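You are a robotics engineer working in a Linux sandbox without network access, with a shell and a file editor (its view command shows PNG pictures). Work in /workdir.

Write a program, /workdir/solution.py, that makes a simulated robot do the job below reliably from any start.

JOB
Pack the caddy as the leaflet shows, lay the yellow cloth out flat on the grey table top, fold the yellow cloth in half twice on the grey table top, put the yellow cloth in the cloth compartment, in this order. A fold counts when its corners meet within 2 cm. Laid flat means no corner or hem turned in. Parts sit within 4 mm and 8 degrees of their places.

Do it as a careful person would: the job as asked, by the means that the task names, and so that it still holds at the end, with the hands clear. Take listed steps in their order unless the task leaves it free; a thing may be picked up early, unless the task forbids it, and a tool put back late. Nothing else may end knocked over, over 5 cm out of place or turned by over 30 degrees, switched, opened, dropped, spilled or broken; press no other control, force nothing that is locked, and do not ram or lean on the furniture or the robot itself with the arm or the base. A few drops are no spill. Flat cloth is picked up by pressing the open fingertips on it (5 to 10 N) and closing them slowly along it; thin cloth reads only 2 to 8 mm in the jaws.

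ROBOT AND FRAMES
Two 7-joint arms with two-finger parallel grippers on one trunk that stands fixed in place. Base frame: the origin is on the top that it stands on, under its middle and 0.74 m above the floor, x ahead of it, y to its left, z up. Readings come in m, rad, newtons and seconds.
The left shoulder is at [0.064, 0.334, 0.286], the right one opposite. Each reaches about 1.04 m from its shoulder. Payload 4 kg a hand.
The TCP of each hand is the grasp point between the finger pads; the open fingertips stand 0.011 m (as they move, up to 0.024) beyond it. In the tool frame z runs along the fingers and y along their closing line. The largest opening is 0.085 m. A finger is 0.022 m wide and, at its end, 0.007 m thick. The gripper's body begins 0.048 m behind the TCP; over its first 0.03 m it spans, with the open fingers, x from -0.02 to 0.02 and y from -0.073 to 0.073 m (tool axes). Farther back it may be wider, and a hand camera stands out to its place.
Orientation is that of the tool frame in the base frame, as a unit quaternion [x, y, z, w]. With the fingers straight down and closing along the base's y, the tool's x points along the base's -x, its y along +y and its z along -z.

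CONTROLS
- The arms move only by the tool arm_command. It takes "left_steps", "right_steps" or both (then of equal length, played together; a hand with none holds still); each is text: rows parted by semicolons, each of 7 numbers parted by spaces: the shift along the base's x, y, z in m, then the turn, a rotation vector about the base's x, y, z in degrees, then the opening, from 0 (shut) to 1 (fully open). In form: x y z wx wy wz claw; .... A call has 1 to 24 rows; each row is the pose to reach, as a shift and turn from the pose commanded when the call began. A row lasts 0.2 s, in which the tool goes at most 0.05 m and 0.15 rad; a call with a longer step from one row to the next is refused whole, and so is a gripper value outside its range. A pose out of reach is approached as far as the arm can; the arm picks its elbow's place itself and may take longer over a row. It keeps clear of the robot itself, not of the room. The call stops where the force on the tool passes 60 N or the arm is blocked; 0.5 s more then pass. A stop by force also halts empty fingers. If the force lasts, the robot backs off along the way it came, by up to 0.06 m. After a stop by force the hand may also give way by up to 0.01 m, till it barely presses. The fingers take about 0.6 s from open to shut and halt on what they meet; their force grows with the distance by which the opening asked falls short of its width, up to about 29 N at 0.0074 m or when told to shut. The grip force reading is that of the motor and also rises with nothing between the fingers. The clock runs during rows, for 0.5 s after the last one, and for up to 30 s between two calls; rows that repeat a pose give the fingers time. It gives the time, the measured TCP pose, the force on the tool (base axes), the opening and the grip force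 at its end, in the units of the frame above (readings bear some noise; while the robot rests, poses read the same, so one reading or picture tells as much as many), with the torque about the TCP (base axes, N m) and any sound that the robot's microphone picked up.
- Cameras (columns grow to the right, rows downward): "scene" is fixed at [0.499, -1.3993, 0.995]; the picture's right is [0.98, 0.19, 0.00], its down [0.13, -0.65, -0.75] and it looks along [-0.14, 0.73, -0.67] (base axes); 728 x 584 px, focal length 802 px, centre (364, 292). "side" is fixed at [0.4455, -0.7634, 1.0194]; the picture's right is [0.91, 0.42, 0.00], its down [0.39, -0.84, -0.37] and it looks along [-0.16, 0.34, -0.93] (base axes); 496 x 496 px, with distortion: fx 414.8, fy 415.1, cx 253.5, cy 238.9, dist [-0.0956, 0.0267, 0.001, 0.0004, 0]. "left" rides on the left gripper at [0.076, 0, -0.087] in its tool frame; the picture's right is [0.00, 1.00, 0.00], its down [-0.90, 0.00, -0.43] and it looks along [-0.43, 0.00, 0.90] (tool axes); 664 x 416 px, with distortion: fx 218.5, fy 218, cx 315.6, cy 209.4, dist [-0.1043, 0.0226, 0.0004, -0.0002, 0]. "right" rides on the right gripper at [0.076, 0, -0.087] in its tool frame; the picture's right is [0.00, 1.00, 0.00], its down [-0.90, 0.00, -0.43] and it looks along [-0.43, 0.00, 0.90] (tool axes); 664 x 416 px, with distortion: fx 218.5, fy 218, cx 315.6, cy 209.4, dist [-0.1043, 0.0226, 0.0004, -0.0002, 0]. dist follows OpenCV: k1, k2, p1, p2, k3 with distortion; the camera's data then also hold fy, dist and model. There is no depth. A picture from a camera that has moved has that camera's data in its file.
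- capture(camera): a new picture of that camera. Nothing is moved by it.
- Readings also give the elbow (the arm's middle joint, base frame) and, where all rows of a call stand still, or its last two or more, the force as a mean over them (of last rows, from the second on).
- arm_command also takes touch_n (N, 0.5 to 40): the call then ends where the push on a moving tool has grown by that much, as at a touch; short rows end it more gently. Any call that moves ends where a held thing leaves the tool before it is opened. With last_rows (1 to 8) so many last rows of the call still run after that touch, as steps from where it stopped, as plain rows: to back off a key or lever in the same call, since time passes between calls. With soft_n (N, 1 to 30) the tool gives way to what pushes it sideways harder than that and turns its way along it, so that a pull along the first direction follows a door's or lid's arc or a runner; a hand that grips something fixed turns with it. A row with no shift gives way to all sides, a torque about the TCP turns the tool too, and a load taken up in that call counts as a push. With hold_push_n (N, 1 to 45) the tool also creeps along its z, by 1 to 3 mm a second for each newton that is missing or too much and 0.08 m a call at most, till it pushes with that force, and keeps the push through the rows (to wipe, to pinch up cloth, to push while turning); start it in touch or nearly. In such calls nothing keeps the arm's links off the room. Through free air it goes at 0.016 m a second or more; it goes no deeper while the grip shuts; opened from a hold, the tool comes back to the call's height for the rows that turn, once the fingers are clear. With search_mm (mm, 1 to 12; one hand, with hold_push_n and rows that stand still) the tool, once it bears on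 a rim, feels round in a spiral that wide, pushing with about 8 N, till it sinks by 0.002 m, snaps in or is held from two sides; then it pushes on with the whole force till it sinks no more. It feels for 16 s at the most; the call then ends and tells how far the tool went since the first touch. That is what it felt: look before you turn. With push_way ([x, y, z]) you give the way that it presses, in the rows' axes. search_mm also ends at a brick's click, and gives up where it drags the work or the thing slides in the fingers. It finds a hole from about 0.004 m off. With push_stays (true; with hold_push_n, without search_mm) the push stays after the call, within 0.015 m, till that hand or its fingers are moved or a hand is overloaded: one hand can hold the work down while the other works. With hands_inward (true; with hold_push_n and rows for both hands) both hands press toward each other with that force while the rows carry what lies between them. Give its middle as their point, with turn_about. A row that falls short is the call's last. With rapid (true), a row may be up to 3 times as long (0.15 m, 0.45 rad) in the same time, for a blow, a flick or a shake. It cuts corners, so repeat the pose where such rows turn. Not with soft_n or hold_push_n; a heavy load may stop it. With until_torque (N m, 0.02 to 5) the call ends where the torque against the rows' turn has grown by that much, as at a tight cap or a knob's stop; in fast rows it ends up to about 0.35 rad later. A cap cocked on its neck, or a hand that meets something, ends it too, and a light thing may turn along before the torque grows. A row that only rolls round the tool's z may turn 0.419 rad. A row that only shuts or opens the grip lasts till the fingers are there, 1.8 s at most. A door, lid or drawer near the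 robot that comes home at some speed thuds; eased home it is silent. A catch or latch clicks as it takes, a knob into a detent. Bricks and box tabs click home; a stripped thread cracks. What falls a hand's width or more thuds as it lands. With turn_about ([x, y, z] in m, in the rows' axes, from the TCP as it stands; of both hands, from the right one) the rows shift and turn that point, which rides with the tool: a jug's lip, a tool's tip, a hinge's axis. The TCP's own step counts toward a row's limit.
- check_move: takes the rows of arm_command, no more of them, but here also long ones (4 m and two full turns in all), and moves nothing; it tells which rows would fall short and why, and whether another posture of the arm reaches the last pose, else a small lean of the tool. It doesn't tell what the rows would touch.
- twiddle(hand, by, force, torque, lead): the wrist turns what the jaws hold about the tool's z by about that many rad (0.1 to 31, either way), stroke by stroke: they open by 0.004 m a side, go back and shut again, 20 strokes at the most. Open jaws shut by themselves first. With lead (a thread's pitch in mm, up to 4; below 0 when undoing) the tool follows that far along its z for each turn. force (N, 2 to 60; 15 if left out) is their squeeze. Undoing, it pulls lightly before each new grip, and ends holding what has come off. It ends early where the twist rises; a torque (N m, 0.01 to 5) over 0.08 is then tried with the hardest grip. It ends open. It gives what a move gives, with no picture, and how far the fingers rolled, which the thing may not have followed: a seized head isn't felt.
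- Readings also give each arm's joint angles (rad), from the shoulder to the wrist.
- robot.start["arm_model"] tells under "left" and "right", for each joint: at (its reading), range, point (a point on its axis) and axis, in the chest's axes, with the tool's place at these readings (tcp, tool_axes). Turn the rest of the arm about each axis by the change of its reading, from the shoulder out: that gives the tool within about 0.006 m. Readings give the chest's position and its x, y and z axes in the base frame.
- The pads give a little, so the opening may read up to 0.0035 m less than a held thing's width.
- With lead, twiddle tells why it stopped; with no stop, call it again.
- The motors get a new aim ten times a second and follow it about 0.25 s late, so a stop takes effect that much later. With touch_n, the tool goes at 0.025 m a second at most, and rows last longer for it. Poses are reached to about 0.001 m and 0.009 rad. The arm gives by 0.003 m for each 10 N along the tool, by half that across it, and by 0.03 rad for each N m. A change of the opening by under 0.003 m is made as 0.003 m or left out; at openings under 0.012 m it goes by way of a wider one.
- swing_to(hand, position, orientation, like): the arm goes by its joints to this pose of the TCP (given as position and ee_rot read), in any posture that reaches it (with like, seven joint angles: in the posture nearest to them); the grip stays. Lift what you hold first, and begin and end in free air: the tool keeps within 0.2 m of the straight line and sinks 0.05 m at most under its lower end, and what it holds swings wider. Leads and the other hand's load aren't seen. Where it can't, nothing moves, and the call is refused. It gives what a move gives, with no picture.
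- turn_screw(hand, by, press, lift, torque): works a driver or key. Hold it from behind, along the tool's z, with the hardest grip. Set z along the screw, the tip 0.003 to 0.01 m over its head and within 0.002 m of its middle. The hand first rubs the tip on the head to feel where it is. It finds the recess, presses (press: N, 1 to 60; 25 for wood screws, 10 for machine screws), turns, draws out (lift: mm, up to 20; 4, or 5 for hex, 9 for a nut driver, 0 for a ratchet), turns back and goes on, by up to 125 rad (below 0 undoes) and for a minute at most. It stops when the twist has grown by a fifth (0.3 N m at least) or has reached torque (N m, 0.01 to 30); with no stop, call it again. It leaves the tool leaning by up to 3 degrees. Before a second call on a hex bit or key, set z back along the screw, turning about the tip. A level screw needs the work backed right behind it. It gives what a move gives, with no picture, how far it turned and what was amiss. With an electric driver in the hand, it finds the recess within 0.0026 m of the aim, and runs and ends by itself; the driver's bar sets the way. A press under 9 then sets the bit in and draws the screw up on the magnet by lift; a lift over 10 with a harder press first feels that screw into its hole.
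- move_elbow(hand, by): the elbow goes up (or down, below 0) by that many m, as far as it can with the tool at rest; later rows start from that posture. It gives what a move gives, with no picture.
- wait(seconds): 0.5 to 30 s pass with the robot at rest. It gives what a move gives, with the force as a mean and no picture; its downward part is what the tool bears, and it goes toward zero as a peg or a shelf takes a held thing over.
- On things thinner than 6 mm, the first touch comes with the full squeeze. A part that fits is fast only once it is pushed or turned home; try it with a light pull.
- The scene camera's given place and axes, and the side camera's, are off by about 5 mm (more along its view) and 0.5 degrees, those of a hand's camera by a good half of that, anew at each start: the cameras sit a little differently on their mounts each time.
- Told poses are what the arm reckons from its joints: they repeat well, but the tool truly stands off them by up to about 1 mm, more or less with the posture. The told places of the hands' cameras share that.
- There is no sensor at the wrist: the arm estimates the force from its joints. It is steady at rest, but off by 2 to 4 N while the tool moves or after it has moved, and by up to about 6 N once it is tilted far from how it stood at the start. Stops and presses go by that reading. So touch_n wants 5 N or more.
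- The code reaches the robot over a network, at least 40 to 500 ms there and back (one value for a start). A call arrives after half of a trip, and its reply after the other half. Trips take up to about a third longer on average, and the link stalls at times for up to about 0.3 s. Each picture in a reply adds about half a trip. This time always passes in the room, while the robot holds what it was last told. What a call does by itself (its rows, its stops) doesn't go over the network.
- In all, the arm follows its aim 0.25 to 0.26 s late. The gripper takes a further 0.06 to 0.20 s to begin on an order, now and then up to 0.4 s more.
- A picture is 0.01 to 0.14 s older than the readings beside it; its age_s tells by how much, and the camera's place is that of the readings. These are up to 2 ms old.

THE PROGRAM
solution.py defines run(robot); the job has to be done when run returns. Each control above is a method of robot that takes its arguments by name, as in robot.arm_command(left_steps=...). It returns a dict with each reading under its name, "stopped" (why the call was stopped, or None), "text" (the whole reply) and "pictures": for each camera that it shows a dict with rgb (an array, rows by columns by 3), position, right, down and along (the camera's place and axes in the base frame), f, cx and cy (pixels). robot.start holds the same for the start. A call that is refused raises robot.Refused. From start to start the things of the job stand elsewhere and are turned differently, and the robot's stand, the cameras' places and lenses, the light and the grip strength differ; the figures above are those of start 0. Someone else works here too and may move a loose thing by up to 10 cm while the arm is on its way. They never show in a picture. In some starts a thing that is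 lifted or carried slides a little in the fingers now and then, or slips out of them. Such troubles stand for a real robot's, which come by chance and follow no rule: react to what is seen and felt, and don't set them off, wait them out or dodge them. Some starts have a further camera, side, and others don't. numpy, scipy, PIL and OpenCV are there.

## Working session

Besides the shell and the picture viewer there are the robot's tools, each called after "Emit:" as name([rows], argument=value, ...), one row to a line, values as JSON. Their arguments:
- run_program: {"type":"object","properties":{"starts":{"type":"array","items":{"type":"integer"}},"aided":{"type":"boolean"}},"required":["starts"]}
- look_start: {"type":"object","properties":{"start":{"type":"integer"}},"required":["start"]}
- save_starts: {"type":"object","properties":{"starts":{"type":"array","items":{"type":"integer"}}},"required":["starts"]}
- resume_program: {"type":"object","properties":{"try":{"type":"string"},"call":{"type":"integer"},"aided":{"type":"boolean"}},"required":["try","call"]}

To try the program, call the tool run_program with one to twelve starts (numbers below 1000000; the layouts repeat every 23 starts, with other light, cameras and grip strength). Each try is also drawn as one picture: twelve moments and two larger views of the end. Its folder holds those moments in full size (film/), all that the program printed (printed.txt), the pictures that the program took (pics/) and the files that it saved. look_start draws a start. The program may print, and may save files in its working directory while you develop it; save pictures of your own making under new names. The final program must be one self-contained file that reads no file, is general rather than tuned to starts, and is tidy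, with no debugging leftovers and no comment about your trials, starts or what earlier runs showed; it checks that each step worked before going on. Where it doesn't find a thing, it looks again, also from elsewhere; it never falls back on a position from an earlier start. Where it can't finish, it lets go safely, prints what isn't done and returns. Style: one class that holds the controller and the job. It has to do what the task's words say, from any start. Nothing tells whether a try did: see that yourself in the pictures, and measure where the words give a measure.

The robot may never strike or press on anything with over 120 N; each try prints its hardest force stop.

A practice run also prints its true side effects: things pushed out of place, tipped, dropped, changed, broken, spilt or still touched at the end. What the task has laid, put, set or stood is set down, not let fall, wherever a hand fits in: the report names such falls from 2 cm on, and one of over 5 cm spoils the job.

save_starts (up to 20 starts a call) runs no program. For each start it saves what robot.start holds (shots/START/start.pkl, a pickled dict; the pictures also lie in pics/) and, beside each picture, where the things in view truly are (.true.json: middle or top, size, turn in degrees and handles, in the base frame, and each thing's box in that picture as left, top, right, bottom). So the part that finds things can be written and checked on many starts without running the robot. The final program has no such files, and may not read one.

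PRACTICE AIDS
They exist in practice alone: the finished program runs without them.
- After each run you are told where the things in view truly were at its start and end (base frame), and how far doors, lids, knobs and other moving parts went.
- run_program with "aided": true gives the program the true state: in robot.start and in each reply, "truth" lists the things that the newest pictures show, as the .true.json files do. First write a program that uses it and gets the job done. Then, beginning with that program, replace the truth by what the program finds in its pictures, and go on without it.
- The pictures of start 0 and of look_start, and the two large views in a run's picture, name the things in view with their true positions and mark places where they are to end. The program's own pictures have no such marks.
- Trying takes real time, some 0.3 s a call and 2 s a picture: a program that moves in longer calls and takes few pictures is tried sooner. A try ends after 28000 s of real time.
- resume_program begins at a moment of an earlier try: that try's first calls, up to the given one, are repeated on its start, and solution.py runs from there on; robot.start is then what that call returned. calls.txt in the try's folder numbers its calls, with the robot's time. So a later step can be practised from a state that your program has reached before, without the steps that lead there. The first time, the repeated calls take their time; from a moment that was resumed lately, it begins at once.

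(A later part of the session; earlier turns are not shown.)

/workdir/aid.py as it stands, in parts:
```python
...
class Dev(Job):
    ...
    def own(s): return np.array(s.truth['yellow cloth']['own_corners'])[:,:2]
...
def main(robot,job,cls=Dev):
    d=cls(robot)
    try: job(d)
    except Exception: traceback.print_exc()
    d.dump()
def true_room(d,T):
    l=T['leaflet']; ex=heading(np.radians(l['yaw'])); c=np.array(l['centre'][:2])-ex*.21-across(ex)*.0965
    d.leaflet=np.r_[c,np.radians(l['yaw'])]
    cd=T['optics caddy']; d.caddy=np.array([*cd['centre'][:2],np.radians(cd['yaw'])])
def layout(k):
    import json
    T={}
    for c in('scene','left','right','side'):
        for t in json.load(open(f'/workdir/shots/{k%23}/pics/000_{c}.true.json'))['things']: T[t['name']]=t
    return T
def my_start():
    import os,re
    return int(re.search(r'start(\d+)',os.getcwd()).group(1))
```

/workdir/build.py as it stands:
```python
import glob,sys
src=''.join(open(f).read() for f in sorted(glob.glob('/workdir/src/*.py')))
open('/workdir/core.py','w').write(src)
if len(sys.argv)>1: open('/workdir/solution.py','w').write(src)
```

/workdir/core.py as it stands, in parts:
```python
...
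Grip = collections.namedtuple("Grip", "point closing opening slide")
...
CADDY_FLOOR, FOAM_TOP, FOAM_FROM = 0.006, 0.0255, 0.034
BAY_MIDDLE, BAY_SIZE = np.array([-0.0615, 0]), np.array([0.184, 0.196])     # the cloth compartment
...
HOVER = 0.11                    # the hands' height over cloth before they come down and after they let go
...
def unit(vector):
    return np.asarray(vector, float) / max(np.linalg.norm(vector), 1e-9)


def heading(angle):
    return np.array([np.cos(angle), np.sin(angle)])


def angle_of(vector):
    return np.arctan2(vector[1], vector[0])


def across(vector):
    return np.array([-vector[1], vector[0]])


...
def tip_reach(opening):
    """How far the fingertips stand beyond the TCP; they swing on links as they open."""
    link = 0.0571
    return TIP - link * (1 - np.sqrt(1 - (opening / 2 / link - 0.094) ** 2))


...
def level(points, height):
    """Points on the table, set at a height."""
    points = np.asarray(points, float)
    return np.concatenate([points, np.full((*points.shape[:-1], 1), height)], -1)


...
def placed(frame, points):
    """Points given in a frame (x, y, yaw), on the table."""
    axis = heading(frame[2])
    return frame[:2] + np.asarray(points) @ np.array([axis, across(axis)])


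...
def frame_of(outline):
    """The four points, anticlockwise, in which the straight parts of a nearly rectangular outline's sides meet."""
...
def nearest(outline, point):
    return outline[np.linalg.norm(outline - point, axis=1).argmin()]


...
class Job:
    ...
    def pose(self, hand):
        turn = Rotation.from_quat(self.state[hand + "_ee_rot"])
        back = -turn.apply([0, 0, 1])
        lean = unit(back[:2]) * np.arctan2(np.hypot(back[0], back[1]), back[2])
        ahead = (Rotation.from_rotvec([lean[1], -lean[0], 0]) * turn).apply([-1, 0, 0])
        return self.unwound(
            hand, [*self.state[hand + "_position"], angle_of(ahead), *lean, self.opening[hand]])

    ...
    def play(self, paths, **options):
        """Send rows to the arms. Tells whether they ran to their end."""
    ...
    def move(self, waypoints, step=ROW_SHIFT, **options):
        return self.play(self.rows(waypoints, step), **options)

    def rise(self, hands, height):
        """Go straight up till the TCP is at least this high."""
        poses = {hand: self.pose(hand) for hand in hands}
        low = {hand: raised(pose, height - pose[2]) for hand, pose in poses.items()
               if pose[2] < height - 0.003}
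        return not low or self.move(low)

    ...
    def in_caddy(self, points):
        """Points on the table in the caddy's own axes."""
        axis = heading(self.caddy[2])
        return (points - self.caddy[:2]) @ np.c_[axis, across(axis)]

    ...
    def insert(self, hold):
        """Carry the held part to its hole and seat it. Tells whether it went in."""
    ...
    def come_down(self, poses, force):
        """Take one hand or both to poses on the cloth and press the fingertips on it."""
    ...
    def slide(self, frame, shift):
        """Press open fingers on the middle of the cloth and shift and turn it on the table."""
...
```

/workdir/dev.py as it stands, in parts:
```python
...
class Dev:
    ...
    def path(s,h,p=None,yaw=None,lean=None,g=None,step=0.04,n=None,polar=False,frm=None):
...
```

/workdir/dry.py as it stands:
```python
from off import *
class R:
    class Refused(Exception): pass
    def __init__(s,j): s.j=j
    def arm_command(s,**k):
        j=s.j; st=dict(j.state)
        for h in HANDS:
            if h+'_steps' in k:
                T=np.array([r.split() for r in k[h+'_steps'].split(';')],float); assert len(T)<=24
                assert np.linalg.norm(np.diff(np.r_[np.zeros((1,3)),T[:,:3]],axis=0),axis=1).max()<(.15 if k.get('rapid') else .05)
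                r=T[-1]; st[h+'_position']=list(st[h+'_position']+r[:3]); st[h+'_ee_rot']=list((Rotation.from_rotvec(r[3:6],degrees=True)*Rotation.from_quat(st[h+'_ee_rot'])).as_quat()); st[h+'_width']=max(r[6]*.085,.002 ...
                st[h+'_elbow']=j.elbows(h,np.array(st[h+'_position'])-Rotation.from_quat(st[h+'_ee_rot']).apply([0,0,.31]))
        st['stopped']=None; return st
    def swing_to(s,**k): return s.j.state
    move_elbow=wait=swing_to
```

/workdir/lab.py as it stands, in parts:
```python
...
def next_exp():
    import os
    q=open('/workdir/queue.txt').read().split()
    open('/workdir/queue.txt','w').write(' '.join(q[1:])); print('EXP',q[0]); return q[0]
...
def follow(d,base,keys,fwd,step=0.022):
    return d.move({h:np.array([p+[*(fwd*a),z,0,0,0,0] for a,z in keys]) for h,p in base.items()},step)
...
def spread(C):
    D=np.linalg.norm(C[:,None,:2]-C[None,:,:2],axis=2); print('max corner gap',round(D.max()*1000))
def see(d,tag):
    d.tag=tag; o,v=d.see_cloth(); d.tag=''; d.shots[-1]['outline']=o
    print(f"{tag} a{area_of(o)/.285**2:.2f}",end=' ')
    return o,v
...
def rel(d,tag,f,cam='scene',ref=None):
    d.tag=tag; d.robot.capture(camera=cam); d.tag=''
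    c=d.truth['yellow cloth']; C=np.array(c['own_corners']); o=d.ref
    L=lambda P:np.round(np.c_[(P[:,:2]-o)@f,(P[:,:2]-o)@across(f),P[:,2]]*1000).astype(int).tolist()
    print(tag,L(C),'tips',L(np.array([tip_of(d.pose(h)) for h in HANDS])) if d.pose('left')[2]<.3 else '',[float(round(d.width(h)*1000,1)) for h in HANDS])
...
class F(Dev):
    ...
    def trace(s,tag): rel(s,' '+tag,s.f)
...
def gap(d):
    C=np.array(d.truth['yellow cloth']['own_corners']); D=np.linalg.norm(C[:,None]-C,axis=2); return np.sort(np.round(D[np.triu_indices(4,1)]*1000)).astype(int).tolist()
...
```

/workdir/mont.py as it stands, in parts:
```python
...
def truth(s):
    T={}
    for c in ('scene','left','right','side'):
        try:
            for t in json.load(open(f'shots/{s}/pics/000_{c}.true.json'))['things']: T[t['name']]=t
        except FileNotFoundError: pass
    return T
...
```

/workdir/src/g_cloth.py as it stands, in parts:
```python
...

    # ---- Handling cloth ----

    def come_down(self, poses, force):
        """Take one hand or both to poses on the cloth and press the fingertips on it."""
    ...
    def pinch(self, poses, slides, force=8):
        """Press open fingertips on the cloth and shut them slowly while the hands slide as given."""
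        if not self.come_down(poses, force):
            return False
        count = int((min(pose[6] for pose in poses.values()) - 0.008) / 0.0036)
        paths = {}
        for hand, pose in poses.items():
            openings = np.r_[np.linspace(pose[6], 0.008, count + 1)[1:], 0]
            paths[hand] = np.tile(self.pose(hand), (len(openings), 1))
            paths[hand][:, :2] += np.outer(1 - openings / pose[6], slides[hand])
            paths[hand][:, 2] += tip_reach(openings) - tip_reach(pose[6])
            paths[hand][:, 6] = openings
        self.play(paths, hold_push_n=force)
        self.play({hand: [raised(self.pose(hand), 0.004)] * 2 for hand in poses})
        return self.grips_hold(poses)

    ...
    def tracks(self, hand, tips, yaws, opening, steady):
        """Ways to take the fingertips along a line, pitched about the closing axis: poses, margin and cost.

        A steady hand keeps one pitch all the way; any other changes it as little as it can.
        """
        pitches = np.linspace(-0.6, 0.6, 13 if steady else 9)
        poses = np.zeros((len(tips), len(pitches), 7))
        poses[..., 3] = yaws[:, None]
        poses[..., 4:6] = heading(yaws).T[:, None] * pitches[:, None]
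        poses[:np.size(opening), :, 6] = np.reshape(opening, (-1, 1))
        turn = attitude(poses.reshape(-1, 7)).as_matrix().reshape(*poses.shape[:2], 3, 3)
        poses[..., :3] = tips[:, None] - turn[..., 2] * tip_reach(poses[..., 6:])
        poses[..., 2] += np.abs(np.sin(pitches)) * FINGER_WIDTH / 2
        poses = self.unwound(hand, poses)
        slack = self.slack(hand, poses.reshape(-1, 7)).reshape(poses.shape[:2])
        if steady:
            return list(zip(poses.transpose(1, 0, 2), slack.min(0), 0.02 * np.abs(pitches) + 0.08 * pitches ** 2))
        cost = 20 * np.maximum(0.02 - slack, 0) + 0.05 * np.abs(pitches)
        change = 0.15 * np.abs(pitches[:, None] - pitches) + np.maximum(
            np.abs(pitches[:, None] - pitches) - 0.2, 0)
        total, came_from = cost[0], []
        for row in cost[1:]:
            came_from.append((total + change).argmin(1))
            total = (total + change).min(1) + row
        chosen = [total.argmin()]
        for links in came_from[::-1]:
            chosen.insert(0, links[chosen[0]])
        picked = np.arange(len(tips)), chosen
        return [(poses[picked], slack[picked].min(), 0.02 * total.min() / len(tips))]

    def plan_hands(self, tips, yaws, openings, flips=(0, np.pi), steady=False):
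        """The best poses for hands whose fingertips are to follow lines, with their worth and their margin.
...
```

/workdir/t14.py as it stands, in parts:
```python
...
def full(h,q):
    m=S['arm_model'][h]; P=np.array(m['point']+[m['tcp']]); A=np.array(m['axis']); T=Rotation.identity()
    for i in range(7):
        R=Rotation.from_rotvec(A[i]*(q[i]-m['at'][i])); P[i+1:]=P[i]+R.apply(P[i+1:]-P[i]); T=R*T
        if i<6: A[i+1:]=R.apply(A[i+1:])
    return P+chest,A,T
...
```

```bash
cd /workdir && python3 - <<'E'
import re,glob
for f in sorted(glob.glob('runs/045_start*/log.txt')):
    L=[re.search(r'^\[(\d+)\].* ([lr]) n=(\d+) p=\[.*, (.*?)\] F.* w=([\d.]+) g=([\d.]+)',l) for l in open(f)]; L=[m.groups() for m in L if m]
    for h in 'lr':
        M=[m for m in L if m[1]==h]
        for i in range(1,len(M)-4):
            if float(M[i-1][4])>.025 and float(M[i][4])<.012 and float(M[i][5])<8 and int(M[i][2])>5 and float(M[i][3])<.04:
                print(f[9:16],h,M[i][0],' '.join(f"{float(m[4])*1000:.1f}/{float(m[5]):.0f}" for m in M[i:i+5]))
E
```

```text
start12 l 142 8.4/2 2.8/12 2.5/21 2.5/21 2.5/21
start12 l 199 1.9/8 1.5/7 1.5/7 1.5/7 0.0/0
start12 l 218 8.1/4 3.7/19 3.7/18 3.7/18 3.7/18
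start12 l 263 2.5/7 2.5/7 2.5/6 2.5/6 2.5/7
start14 r 375 8.1/4 2.7/25 2.7/24 2.7/24 2.7/25
start15 l 206 7.2/2 0.8/14 0.8/14 0.0/8 0.0/8
start15 l 260 8.8/4 2.0/13 2.0/13 2.0/13 2.0/13
start15 r 206 2.7/8 2.7/8 2.7/8 2.7/7 2.4/7
start15 r 315 8.4/4 1.6/15 1.6/14 1.6/14 1.6/15
start15 r 436 7.6/2 2.0/14 2.0/14 2.0/14 2.0/14
start15 r 451 11.2/1 2.7/4 2.7/5 2.7/5 2.7/5
start16 l 180 0.0/2 0.0/0 40.0/0 40.0/0 40.0/0
start16 r 180 0.0/2 0.0/1 39.6/0 39.6/0 85.1/0
start17 l 200 8.4/3 2.0/20 2.0/20 2.3/20 2.0/20
start17 l 316 3.5/7 3.5/7 3.2/7 3.2/8 3.5/8
start17 r 115 8.1/3 2.0/32 2.0/32 2.0/32 2.0/32
start20 l 167 8.6/4 7.9/2 2.2/15 2.2/14 2.2/15
start21 r 165 2.3/5 2.3/6 2.3/5 2.3/5 2.3/5
```

```bash
cd /workdir && python3 - <<'E'
s=open('src/g_cloth.py').read()
s=s.replace("total, came_from = cost[0], []","total, came_from = cost[0] + self.LEVEL * np.abs(pitches), []")
s=s.replace("count + 1)[1:], 0]","count + 1)[1:], 0, 0]")
s=s.replace("    # ---- Handling cloth ----\n","    # ---- Handling cloth ----\n    LEVEL = 0\n")
open('src/g_cloth.py','w').write(s)
E
python3 build.py; cat >> lab.py <<'E'
def carry(d,fr,grip,roll=0,keys=((.17,.18),(.13,.125),(.045,.035),(0,.01)),diag=True,top=.22,wipe=0,stop=False):
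    middle=fr.mean(0); start=grip.point+grip.slide; out=unit(fr[0]-middle) if diag else -grip.closing
    bay=placed(d.caddy,BAY_MIDDLE); plans=[]; d.LEVEL=2; n=len(keys); low=start-out*.04
    for q in range(4):
        ahead=heading(d.caddy[2]+np.pi/4*diag+q*np.pi/2); turned=(angle_of(ahead)-angle_of(out)+np.pi)%(2*np.pi)-np.pi
        end=placed(np.r_[bay,turned],start-middle); mid=start-out*((start-middle)@out)
        K=[(grip.point,0,0),(start-out*.005,0,.025),(low,0,.06),(mid,0,.12),(mid,0,top)]
        K+=[(mid+(end-keys[0][0]*ahead-mid)*s,turned*s,top) for s in np.linspace(0,1,9)[1:]]
        K+=[(end-b*ahead,turned,h+CADDY_FLOOR) for b,h in keys]
        w,m,p=d.plan_hands({'right':np.array([[*s,h] for s,_,h in K])},{'right':angle_of(across(grip.closing))+np.array([k[1] for k in K])},{'right':grip.opening})
        plans.append(dict(worth=w,margin=m,paths=p,forward=ahead))
    plan=max(plans,key=lambda p:p['worth']); P=plan['paths']['right']; print('margin',round(plan['margin'],3),np.round(np.hypot(*P[[0,4,-n,-1],4:6].T),2))
    p0=P[0].copy(); p0[4:6]-=roll*grip.closing; p0[:2]-=roll*grip.closing*.02
    d.ref=middle; d.f=out; d.trace('flat')
    d.pinch({'right':p0},{'right':grip.slide}); print('g',d.state['right_grip_force'],end='')
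    d.follow(plan,slice(1,3),.02); rel(d,' low',d.f,'right')
    if stop or min(c[2] for c in d.truth['yellow cloth']['own_corners'])<.03: return print('missed')
    d.follow(plan,slice(3,-n),.03); d.ref=bay; d.f=plan['forward']; d.trace('hang')
    d.follow(plan,slice(-n,None),.02); d.trace('down'); d.cloth=bay[None]
    a=plan['forward']*abs(grip.closing@out)
    d.move({'right':[d.pose('right')+np.r_[a*g/2*(grip.slide@grip.slide>0)*0,0,0,0,0,g] for g in(.012,.024,.024)]}); d.rise(['right'],HOVER)
    o,v=see(d,'bay'); d.trace('end'); print(np.round(d.in_caddy(frame_of(o))*1000-BAY_MIDDLE*1000).tolist(),gap(d))
E
cat > solution.py <<'E'
import sys; sys.path.insert(0,'/workdir')
from lab import *
def job(d):
    true_room(d,layout(my_start())); d.cloth=np.array([[.2,-.1]]); x=next_exp()
    o,v=see(d,'S0'); fr=frame_of(o); K=d.own().mean(0); fr=np.roll(fr,-np.linalg.norm(fr-K,axis=1).argmin(),0)
    i=unit(fr[2]-fr[0]); e=unit(fr[1]-fr[0]); n=across(e)
    if x=='1': carry(d,fr,Grip(fr[0]+i*(.045-.025),i,.05,i*.025),.05)
    if x=='2': carry(d,fr,Grip(fr[0]+i*.03,across(i),.085,np.zeros(2)))
    if x=='3': carry(d,fr,Grip(fr[0]+e*.035+n*(.035-.022),n,.044,n*.022),.05,((.14,.15),(.1,.09),(.04,.03),(0,.01)),False,.2)
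    if x=='4': carry(d,fr,Grip(fr[0]+i*.045,i,.04,i*.02))
    if x=='5': carry(d,fr,Grip(fr[0]+e*.07+n*(.035-.022),n,.044,n*.022),.05,((.14,.15),(.1,.09),(.04,.03),(0,.01)),False,.2)
def run(robot): main(robot,job,F)
E
echo 1 3 > queue.txt; for i in 1 2; do SKIP=1 python3 dryrun.py 1 041/1:6 R:.143,.143,-3 | cut -c1-100; done; echo 1 2 3 4 5 > queue.txt
```

```text
EXP 1
S0 a0.25 margin 0.039 [0. 0. 0. 0.]
 flat [[35, -181, 1], [116, -126, 1], [199, -27, 1], [157, -168, 1]] tips  [85.0, 85.0]
g 0.1 low [[35, -181, 1], [116, -126, 1], [199, -27, 1], [157, -168, 1]] tips  [85.0, 2.0]
missed
EXP 3
S0 a0.25 margin 0.041 [0. 0. 0. 0.]
 flat [[-103, -153, 1], [-7, -172, 1], [122, -160, 1], [-8, -230, 1]] tips  [85.0, 85.0]
g 0.1 low [[-103, -153, 1], [-7, -172, 1], [122, -160, 1], [-8, -230, 1]] tips  [85.0, 2.0]
missed
```

Emit:
resume_program(try="050_start1", call=123, aided=true)

```text
start 1: the program ran to its end; ended at 244 s after 24 calls; force stops 0; side effects: none; picture: runs/051_start1/film.png
truly, at the start (base frame, m): optics caddy middle [0.478, -0.413, 0.014], turned -44.0 degrees; air blower middle [0.458, -0.642, 0.049], turned -95.0 degrees; lens cleaner bottle middle [0.391, -0.681, 0.044], turned -72.0 degrees; swab tube middle [0.394, -0.546, 0.04], turned 126.0 degrees; lens brush middle [0.202, -0.426, 0.037], turned -111.0 degrees; magnifying loupe middle [0.222, -0.365, 0.022], turned 23.0 degrees; blue cover glass pot middle [0.315, -0.522, 0.018], turned 127.0 degrees; orange cover glass pot middle [0.558, -0.744, 0.018], turned -14.0 degrees; yellow cloth middle [0.204, -0.168, 0.019], its own corners [[0.109, -0.147, 0.001], [0.204, -0.171, 0.001], [0.333, -0.166, 0.001], [0.2, -0.229, 0.001]], 21% lying open; grey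 table top top [0.354, -0.212, 0.0], turned -45.0 degrees; cloth compartment top [0.433, -0.37, 0.006], turned -44.0 degrees; leaflet middle [0.634, -0.201, 0.133], turned -47.0 degrees
truly, at the end (base frame, m): optics caddy middle [0.478, -0.413, 0.014], turned -44.0 degrees; air blower middle [0.458, -0.642, 0.049], turned -95.0 degrees; lens cleaner bottle middle [0.391, -0.681, 0.044], turned -72.0 degrees; swab tube middle [0.394, -0.546, 0.04], turned 126.0 degrees; lens brush middle [0.202, -0.426, 0.037], turned -111.0 degrees; magnifying loupe middle [0.222, -0.365, 0.022], turned 23.0 degrees; blue cover glass pot middle [0.315, -0.522, 0.018], turned 127.0 degrees; orange cover glass pot middle [0.558, -0.744, 0.018], turned -14.0 degrees; yellow cloth middle [0.424, -0.377, 0.018], its own corners [[0.427, -0.315, 0.007], [0.498, -0.381, 0.007], [0.514, -0.359, 0.033], [0.508, -0.359, 0.014]], 26% lying open; grey table top top [0.354, -0.212, 0.0], turned -45.0 degrees; cloth compartment top [0.433, -0.37, 0.006], turned -44.0 degrees; leaflet middle [0.634, -0.201, 0.133], turned -47.0 degrees
EXP 1
S0 a0.27 margin 0.019 [0.15 0.   0.   0.  ]
 flat [[82, 19, 1], [90, -9, 1], [94, 7, 8], [90, 8, 4]] tips  [60.4, 85.2]
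g 19.6 low [[18, 24, 66], [18, -10, 59], [17, 8, 81], [17, 9, 65]] tips  [60.4, 2.4]
 hang [[-113, 59, 146], [-112, -12, 218], [-113, 9, 240], [-113, 10, 226]] tips  [60.4, 2.9]
 down [[-5, 55, 7], [58, -12, 14], [58, 8, 37], [57, 11, 23]] tips  [60.4, 2.9]
bay a0.27  end [[-6, 55, 7], [64, -12, 7], [80, 10, 33], [74, 10, 14]] tips  [60.4, 85.2]
[[-102.0, -89.0], [101.0, -69.0], [53.0, 66.0], [-71.0, 65.0]] [20, 25, 38, 92, 97, 101]
```

Emit:
resume_program(try="050_start1", call=123, aided=true)

```text
start 1: the program ran to its end; ended at 240 s after 22 calls; force stops 0; side effects: none; picture: runs/052_start1/film.png
truly, at the start (base frame, m): optics caddy middle [0.478, -0.413, 0.014], turned -44.0 degrees; air blower middle [0.458, -0.642, 0.049], turned -95.0 degrees; lens cleaner bottle middle [0.391, -0.681, 0.044], turned -72.0 degrees; swab tube middle [0.394, -0.546, 0.04], turned 126.0 degrees; lens brush middle [0.202, -0.426, 0.037], turned -111.0 degrees; magnifying loupe middle [0.222, -0.365, 0.022], turned 23.0 degrees; blue cover glass pot middle [0.315, -0.522, 0.018], turned 127.0 degrees; orange cover glass pot middle [0.558, -0.744, 0.018], turned -14.0 degrees; yellow cloth middle [0.204, -0.168, 0.019], its own corners [[0.109, -0.147, 0.001], [0.204, -0.171, 0.001], [0.333, -0.166, 0.001], [0.2, -0.229, 0.001]], 21% lying open; grey table top top [0.354, -0.212, 0.0], turned -45.0 degrees; cloth compartment top [0.433, -0.37, 0.006], turned -44.0 degrees; leaflet middle [0.634, -0.201, 0.133], turned -47.0 degrees
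truly, at the end (base frame, m): optics caddy middle [0.478, -0.413, 0.014], turned -44.0 degrees; air blower middle [0.458, -0.642, 0.049], turned -95.0 degrees; lens cleaner bottle middle [0.391, -0.681, 0.044], turned -72.0 degrees; swab tube middle [0.394, -0.546, 0.04], turned 126.0 degrees; lens brush middle [0.202, -0.426, 0.037], turned -111.0 degrees; magnifying loupe middle [0.222, -0.365, 0.022], turned 23.0 degrees; blue cover glass pot middle [0.315, -0.522, 0.018], turned 127.0 degrees; orange cover glass pot middle [0.558, -0.744, 0.018], turned -14.0 degrees; yellow cloth middle [0.433, -0.373, 0.013], its own corners [[0.428, -0.292, 0.017], [0.441, -0.288, 0.007], [0.43, -0.274, 0.032], [0.441, -0.284, 0.021]], 23% lying open; grey table top top [0.354, -0.212, 0.0], turned -45.0 degrees; cloth compartment top [0.433, -0.37, 0.006], turned -44.0 degrees; leaflet middle [0.634, -0.201, 0.133], turned -47.0 degrees
EXP 2
S0 a0.27 margin 0.012 [0.15 0.   0.   0.  ]
 flat [[82, 19, 1], [90, -9, 1], [94, 7, 8], [90, 8, 4]] tips  [60.4, 85.2]
g 0.8 low [[33, 0, 63], [36, -1, 57], [53, 1, 83], [44, -1, 73]] tips  [60.4, 3.6]
 hang [[-96, -2, 222], [-96, -2, 216], [-77, 0, 241], [-88, -2, 233]] tips  [60.4, 3.2]
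 down [[74, -1, 19], [74, -2, 13], [93, 2, 38], [82, -1, 30]] tips  [60.4, 3.2]
bay a0.24  end [[78, 4, 17], [82, -9, 7], [96, 2, 32], [86, -9, 21]] tips  [60.4, 85.2]
[[-80.0, -76.0], [74.0, -85.0], [64.0, 70.0], [-55.0, 55.0]] [15, 16, 17, 18, 24, 31]
```

Emit:
resume_program(try="050_start1", call=123, aided=true)

```text
start 1: the program ran to its end; ended at 223 s after 12 calls; force stops 0; side effects: lens cloth is still touched; picture: runs/053_start1/film.png
truly, at the start (base frame, m): optics caddy middle [0.478, -0.413, 0.014], turned -44.0 degrees; air blower middle [0.458, -0.642, 0.049], turned -95.0 degrees; lens cleaner bottle middle [0.391, -0.681, 0.044], turned -72.0 degrees; swab tube middle [0.394, -0.546, 0.04], turned 126.0 degrees; lens brush middle [0.202, -0.426, 0.037], turned -111.0 degrees; magnifying loupe middle [0.222, -0.365, 0.022], turned 23.0 degrees; blue cover glass pot middle [0.315, -0.522, 0.018], turned 127.0 degrees; orange cover glass pot middle [0.558, -0.744, 0.018], turned -14.0 degrees; yellow cloth middle [0.204, -0.168, 0.019], its own corners [[0.109, -0.147, 0.001], [0.204, -0.171, 0.001], [0.333, -0.166, 0.001], [0.2, -0.229, 0.001]], 21% lying open; grey table top top [0.354, -0.212, 0.0], turned -45.0 degrees; cloth compartment top [0.433, -0.37, 0.006], turned -44.0 degrees; leaflet middle [0.634, -0.201, 0.133], turned -47.0 degrees
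truly, at the end (base frame, m): optics caddy middle [0.478, -0.413, 0.014], turned -44.0 degrees; air blower middle [0.458, -0.642, 0.049], turned -95.0 degrees; lens cleaner bottle middle [0.391, -0.681, 0.044], turned -72.0 degrees; swab tube middle [0.394, -0.546, 0.04], turned 126.0 degrees; lens brush middle [0.202, -0.426, 0.037], turned -111.0 degrees; magnifying loupe middle [0.222, -0.365, 0.022], turned 23.0 degrees; blue cover glass pot middle [0.315, -0.522, 0.018], turned 127.0 degrees; orange cover glass pot middle [0.558, -0.744, 0.018], turned -14.0 degrees; yellow cloth middle [0.223, -0.095, 0.011], its own corners [[0.144, -0.131, 0.002], [0.13, -0.106, 0.001], [0.165, -0.067, 0.078], [0.133, -0.121, 0.006]], 26% lying open; grey table top top [0.354, -0.212, 0.0], turned -45.0 degrees; cloth compartment top [0.433, -0.37, 0.006], turned -44.0 degrees
EXP 3
S0 a0.27 margin 0.002 [0.3 0.  0.  0. ]
 flat [[72, -44, 1], [58, -69, 1], [72, -61, 8], [70, -58, 4]] tips  [60.4, 85.2]
g 17.7 low [[63, -44, 2], [49, -70, 1], [-3, -61, 78], [60, -59, 5]] tips  [60.4, 1.9]
missed
```

Emit:
resume_program(try="050_start1", call=123, aided=true)

```text
start 1: the program ran to its end; ended at 223 s after 12 calls; force stops 0; side effects: lens cloth is still touched; picture: runs/054_start1/film.png
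truly, at the start (base frame, m): optics caddy middle [0.478, -0.413, 0.014], turned -44.0 degrees; air blower middle [0.458, -0.642, 0.049], turned -95.0 degrees; lens cleaner bottle middle [0.391, -0.681, 0.044], turned -72.0 degrees; swab tube middle [0.394, -0.546, 0.04], turned 126.0 degrees; lens brush middle [0.202, -0.426, 0.037], turned -111.0 degrees; magnifying loupe middle [0.222, -0.365, 0.022], turned 23.0 degrees; blue cover glass pot middle [0.315, -0.522, 0.018], turned 127.0 degrees; orange cover glass pot middle [0.558, -0.744, 0.018], turned -14.0 degrees; yellow cloth middle [0.204, -0.168, 0.019], its own corners [[0.109, -0.147, 0.001], [0.204, -0.171, 0.001], [0.333, -0.166, 0.001], [0.2, -0.229, 0.001]], 21% lying open; grey table top top [0.354, -0.212, 0.0], turned -45.0 degrees; cloth compartment top [0.433, -0.37, 0.006], turned -44.0 degrees; leaflet middle [0.634, -0.201, 0.133], turned -47.0 degrees
truly, at the end (base frame, m): optics caddy middle [0.478, -0.413, 0.014], turned -44.0 degrees; air blower middle [0.458, -0.642, 0.049], turned -95.0 degrees; lens cleaner bottle middle [0.391, -0.681, 0.044], turned -72.0 degrees; swab tube middle [0.394, -0.546, 0.04], turned 126.0 degrees; lens brush middle [0.202, -0.426, 0.037], turned -111.0 degrees; magnifying loupe middle [0.222, -0.365, 0.022], turned 23.0 degrees; blue cover glass pot middle [0.315, -0.522, 0.018], turned 127.0 degrees; orange cover glass pot middle [0.558, -0.744, 0.018], turned -14.0 degrees; yellow cloth middle [0.23, -0.098, 0.014], its own corners [[0.149, -0.136, 0.009], [0.139, -0.113, 0.001], [0.191, -0.092, 0.048], [0.2, -0.092, 0.037]], 25% lying open; grey table top top [0.354, -0.212, 0.0], turned -45.0 degrees; cloth compartment top [0.433, -0.37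, 0.006], turned -44.0 degrees; leaflet middle [0.634, -0.201, 0.133], turned -47.0 degrees
EXP 4
S0 a0.27 margin 0.032 [0.15 0.   0.   0.  ]
 flat [[82, 19, 1], [90, -9, 1], [94, 7, 8], [90, 8, 4]] tips  [60.4, 85.2]
g 19.1 low [[72, 18, 9], [77, -6, 1], [21, -14, 48], [13, -12, 37]] tips  [60.4, 1.9]
missed
```

Emit:
resume_program(try="050_start1", call=123, aided=true)

```text
start 1: the program ran to its end; ended at 222 s after 12 calls; force stops 0; side effects: lens cloth is still touched; picture: runs/055_start1/film.png
truly, at the start (base frame, m): optics caddy middle [0.478, -0.413, 0.014], turned -44.0 degrees; air blower middle [0.458, -0.642, 0.049], turned -95.0 degrees; lens cleaner bottle middle [0.391, -0.681, 0.044], turned -72.0 degrees; swab tube middle [0.394, -0.546, 0.04], turned 126.0 degrees; lens brush middle [0.202, -0.426, 0.037], turned -111.0 degrees; magnifying loupe middle [0.222, -0.365, 0.022], turned 23.0 degrees; blue cover glass pot middle [0.315, -0.522, 0.018], turned 127.0 degrees; orange cover glass pot middle [0.558, -0.744, 0.018], turned -14.0 degrees; yellow cloth middle [0.204, -0.168, 0.019], its own corners [[0.109, -0.147, 0.001], [0.204, -0.171, 0.001], [0.333, -0.166, 0.001], [0.2, -0.229, 0.001]], 21% lying open; grey table top top [0.354, -0.212, 0.0], turned -45.0 degrees; cloth compartment top [0.433, -0.37, 0.006], turned -44.0 degrees; leaflet middle [0.634, -0.201, 0.133], turned -47.0 degrees
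truly, at the end (base frame, m): optics caddy middle [0.478, -0.413, 0.014], turned -44.0 degrees; air blower middle [0.458, -0.642, 0.049], turned -95.0 degrees; lens cleaner bottle middle [0.391, -0.681, 0.044], turned -72.0 degrees; swab tube middle [0.394, -0.546, 0.04], turned 126.0 degrees; lens brush middle [0.202, -0.426, 0.037], turned -111.0 degrees; magnifying loupe middle [0.222, -0.365, 0.022], turned 23.0 degrees; blue cover glass pot middle [0.315, -0.522, 0.018], turned 127.0 degrees; orange cover glass pot middle [0.558, -0.744, 0.018], turned -14.0 degrees; yellow cloth middle [0.226, -0.091, 0.015], its own corners [[0.149, -0.137, 0.008], [0.127, -0.106, 0.001], [0.168, -0.059, 0.075], [0.175, -0.119, 0.029]], 26% lying open; grey table top top [0.354, -0.212, 0.0], turned -45.0 degrees; cloth compartment top [0.433, -0.37, 0.006], turned -44.0 degrees; leaflet middle [0.634, -0.201, 0.133], turned -47.0 degrees
EXP 5
S0 a0.27 margin 0.015 [0.45 0.   0.   0.  ]
 flat [[72, -44, 1], [58, -69, 1], [72, -61, 8], [70, -58, 4]] tips  [60.4, 85.2]
g 19.5 low [[65, -37, 8], [51, -72, 1], [-12, -63, 76], [36, -25, 29]] tips  [60.4, 10.3]
missed
```

```bash
cd /workdir; python3 pv.py 051,052 ' hang| down|bay| low' right,scene 250 4 .14
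```

```text
(no output)
```

View /workdir/v/a.png

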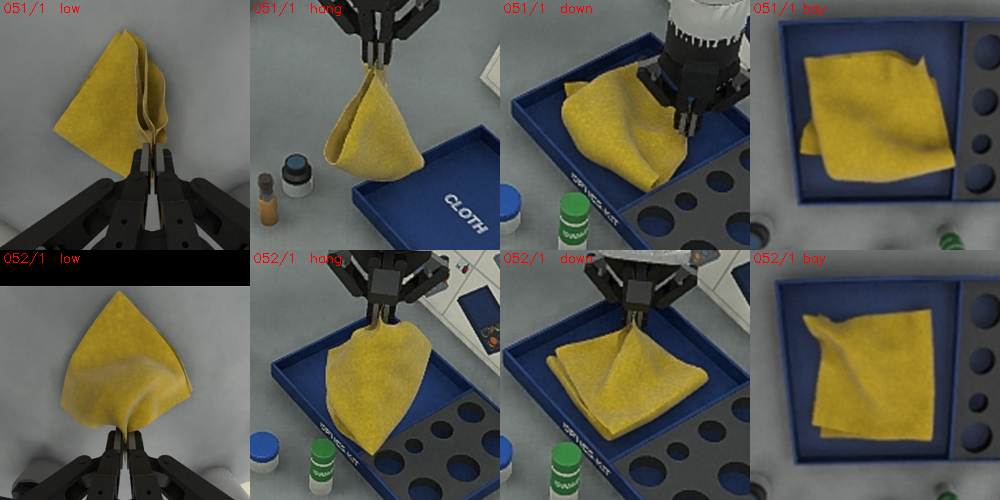

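```bash
cd /workdir && grep -n "cap" runs/052_start1/log.txt | cut -c1-30; tail -2 runs/052_start1/calls.txt; cat > solution.py <<'E'
import sys; sys.path.insert(0,'/workdir')
from lab import *
def one(d,p,yaw,w,w2=None):
    tips=level([p,p],CADDY_FLOOR); _,m,P=d.plan_hands({'right':tips},{'right':np.full(2,yaw)},{'right':(w,w2 or w)},steady=True); print('m',round(m,3),end=''); return P['right'][0]
def job(d):
    true_room(d,layout(my_start())); d.cloth=placed(d.caddy,BAY_MIDDLE)[None]; x=next_exp()
    o,v=see(d,'S0'); fr=frame_of(o); K=d.own().mean(0); fr=np.roll(fr,-np.linalg.norm(fr-K,axis=1).argmin(),0)
    K=nearest(o,K+3*(K-fr.mean(0))); i=unit(fr.mean(0)-K); d.ref=K; d.f=-i; d.trace('start')
    for c in x:
        if c=='a':
            d.spread({'right':one(d,K+i*.075,angle_of(across(i)),0)},-i,.07)
        if c=='b':
            p=one(d,K+i*.04,angle_of(i),.03,.07); d.come_down({'right':p},6); q=np.tile(d.pose('right'),(7,1)); q[:,6]=np.linspace(.03,.075,7); q[:,2]+=tip_reach(q[:,6])-tip_reach(.03); d.play({'right':q},hold_push_n=6); d.rise(['right'],HOVER)
        if c=='c':
            d.come_down({'right':one(d,K+i*.012,angle_of(i),.004)},10); d.robot.wait(seconds=8); d.rise(['right'],HOVER)
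        d.trace(c); print(gap(d))
    o,v=see(d,'S1'); d.trace('end'); print(gap(d))
def run(robot): main(robot,job,F)
E
echo abc > queue.txt; SKIP=1 python3 dryrun.py 1 041/1:6 R:.143,.143,-3 | cut -c1-100; echo abc bac > queue.txt
```

```text
3:[3] cap 0 right S0 ([[0.14, 
4:[4] cap 1 scene  flat ([[0.1
12:[12] cap 2 right  low ([[0.
14:[14] cap 3 scene  hang ([[0
16:[16] cap 4 scene  down ([[0
21:[21] cap 5 right bay ([[0.4
22:[22] cap 6 scene  end ([[0.
144 239.4 s capture
145 239.7 s capture
EXP abc
S0 a0.25  start [[77, -108, 1], [100, -13, 1], [92, 116, 1], [158, -16, 1]] tips  [85.0, 85.0]
m 0.08 a [[77, -108, 1], [100, -13, 1], [92, 116, 1], [158, -16, 1]] tips  [85.0, 70.0]
[58, 98, 122, 129, 147, 225]
m 0.072 b [[77, -108, 1], [100, -13, 1], [92, 116, 1], [158, -16, 1]] tips  [85.0, 75.0]
[58, 98, 122, 129, 147, 225]
m 0.068 c [[77, -108, 1], [100, -13, 1], [92, 116, 1], [158, -16, 1]] tips  [85.0, 4.0]
[58, 98, 122, 129, 147, 225]
S1 a0.25  end [[77, -108, 1], [100, -13, 1], [92, 116, 1], [158, -16, 1]] tips  [85.0, 4.0]
[58, 98, 122, 129, 147, 225]
```

Emit:
resume_program(try="052_start1", call=145, aided=true)

```text
start 1: the program ran to its end; ended at 282 s after 30 calls; force stops 0; side effects: none; picture: runs/056_start1/film.png
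truly, at the start (base frame, m): optics caddy middle [0.478, -0.413, 0.014], turned -44.0 degrees; air blower middle [0.458, -0.642, 0.049], turned -95.0 degrees; lens cleaner bottle middle [0.391, -0.681, 0.044], turned -72.0 degrees; swab tube middle [0.394, -0.546, 0.04], turned 126.0 degrees; lens brush middle [0.202, -0.426, 0.037], turned -111.0 degrees; magnifying loupe middle [0.222, -0.365, 0.022], turned 23.0 degrees; blue cover glass pot middle [0.315, -0.522, 0.018], turned 127.0 degrees; orange cover glass pot middle [0.558, -0.744, 0.018], turned -14.0 degrees; yellow cloth middle [0.204, -0.168, 0.019], its own corners [[0.109, -0.147, 0.001], [0.204, -0.171, 0.001], [0.333, -0.166, 0.001], [0.2, -0.229, 0.001]], 21% lying open; grey table top top [0.354, -0.212, 0.0], turned -45.0 degrees; cloth compartment top [0.433, -0.37, 0.006], turned -44.0 degrees; leaflet middle [0.634, -0.201, 0.133], turned -47.0 degrees
truly, at the end (base frame, m): optics caddy middle [0.478, -0.413, 0.014], turned -44.0 degrees; air blower middle [0.458, -0.642, 0.049], turned -95.0 degrees; lens cleaner bottle middle [0.391, -0.681, 0.044], turned -72.0 degrees; swab tube middle [0.394, -0.546, 0.04], turned 126.0 degrees; lens brush middle [0.202, -0.426, 0.037], turned -111.0 degrees; magnifying loupe middle [0.222, -0.365, 0.022], turned 23.0 degrees; blue cover glass pot middle [0.315, -0.522, 0.018], turned 127.0 degrees; orange cover glass pot middle [0.558, -0.744, 0.018], turned -14.0 degrees; yellow cloth middle [0.431, -0.364, 0.01], its own corners [[0.421, -0.278, 0.009], [0.44, -0.27, 0.007], [0.439, -0.263, 0.014], [0.443, -0.268, 0.01]], 26% lying open; grey table top top [0.354, -0.212, 0.0], turned -45.0 degrees; cloth compartment top [0.433, -0.37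, 0.006], turned -44.0 degrees; leaflet middle [0.634, -0.201, 0.133], turned -47.0 degrees
EXP abc
S0 a0.24  start [[-20, -4, 17], [-16, -17, 7], [-2, -7, 32], [-12, -17, 21]] tips  [60.4, 85.2]
m 0.05 a [[-5, -2, 9], [2, -18, 7], [11, -17, 13], [4, -21, 10]] tips  [60.4, 70.3]
[5, 8, 11, 18, 21, 22]
m 0.004 b [[-5, 1, 9], [2, -17, 7], [9, -17, 14], [4, -20, 10]] tips  [60.4, 75.1]
[5, 7, 10, 20, 23, 24]
m 0.011 c [[-5, 2, 9], [2, -17, 7], [9, -16, 14], [4, -20, 10]] tips  [60.4, 4.0]
[5, 8, 10, 21, 24, 24]
S1 a0.27  end [[-5, 2, 9], [2, -17, 7], [9, -16, 14], [4, -20, 10]] tips  [60.4, 85.2]
[5, 8, 10, 21, 24, 24]
```

Emit:
resume_program(try="052_start1", call=145, aided=true)

```text
start 1: the program ran to its end; ended at 286 s after 30 calls; force stops 0; side effects: none; picture: runs/057_start1/film.png
truly, at the start (base frame, m): optics caddy middle [0.478, -0.413, 0.014], turned -44.0 degrees; air blower middle [0.458, -0.642, 0.049], turned -95.0 degrees; lens cleaner bottle middle [0.391, -0.681, 0.044], turned -72.0 degrees; swab tube middle [0.394, -0.546, 0.04], turned 126.0 degrees; lens brush middle [0.202, -0.426, 0.037], turned -111.0 degrees; magnifying loupe middle [0.222, -0.365, 0.022], turned 23.0 degrees; blue cover glass pot middle [0.315, -0.522, 0.018], turned 127.0 degrees; orange cover glass pot middle [0.558, -0.744, 0.018], turned -14.0 degrees; yellow cloth middle [0.204, -0.168, 0.019], its own corners [[0.109, -0.147, 0.001], [0.204, -0.171, 0.001], [0.333, -0.166, 0.001], [0.2, -0.229, 0.001]], 21% lying open; grey table top top [0.354, -0.212, 0.0], turned -45.0 degrees; cloth compartment top [0.433, -0.37, 0.006], turned -44.0 degrees; leaflet middle [0.634, -0.201, 0.133], turned -47.0 degrees
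truly, at the end (base frame, m): optics caddy middle [0.478, -0.413, 0.014], turned -44.0 degrees; air blower middle [0.458, -0.642, 0.049], turned -95.0 degrees; lens cleaner bottle middle [0.391, -0.681, 0.044], turned -72.0 degrees; swab tube middle [0.394, -0.546, 0.04], turned 126.0 degrees; lens brush middle [0.202, -0.426, 0.037], turned -111.0 degrees; magnifying loupe middle [0.222, -0.365, 0.022], turned 23.0 degrees; blue cover glass pot middle [0.315, -0.522, 0.018], turned 127.0 degrees; orange cover glass pot middle [0.558, -0.744, 0.018], turned -14.0 degrees; yellow cloth middle [0.439, -0.369, 0.01], its own corners [[0.432, -0.282, 0.009], [0.448, -0.276, 0.007], [0.455, -0.266, 0.012], [0.455, -0.272, 0.01]], 27% lying open; grey table top top [0.354, -0.212, 0.0], turned -45.0 degrees; cloth compartment top [0.433, -0.37, 0.006], turned -44.0 degrees; leaflet middle [0.634, -0.201, 0.133], turned -47.0 degrees
EXP bac
S0 a0.24  start [[-20, -4, 17], [-16, -17, 7], [-2, -7, 32], [-12, -17, 21]] tips  [60.4, 85.2]
m 0.004 b [[-16, -9, 9], [-11, -24, 7], [-2, -30, 13], [-7, -32, 10]] tips  [60.4, 74.8]
[6, 9, 12, 16, 24, 25]
m 0.05 a [[-10, -9, 10], [-5, -25, 7], [5, -32, 12], [-1, -32, 10]] tips  [60.4, 70.8]
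[6, 9, 13, 16, 24, 27]
m 0.011 c [[-10, -8, 9], [-5, -25, 7], [5, -32, 12], [-1, -32, 10]] tips  [60.4, 3.2]
[6, 9, 13, 17, 25, 28]
S1 a0.27  end [[-10, -8, 9], [-5, -25, 7], [5, -32, 12], [-1, -32, 10]] tips  [60.4, 85.2]
[6, 9, 13, 17, 25, 28]
```

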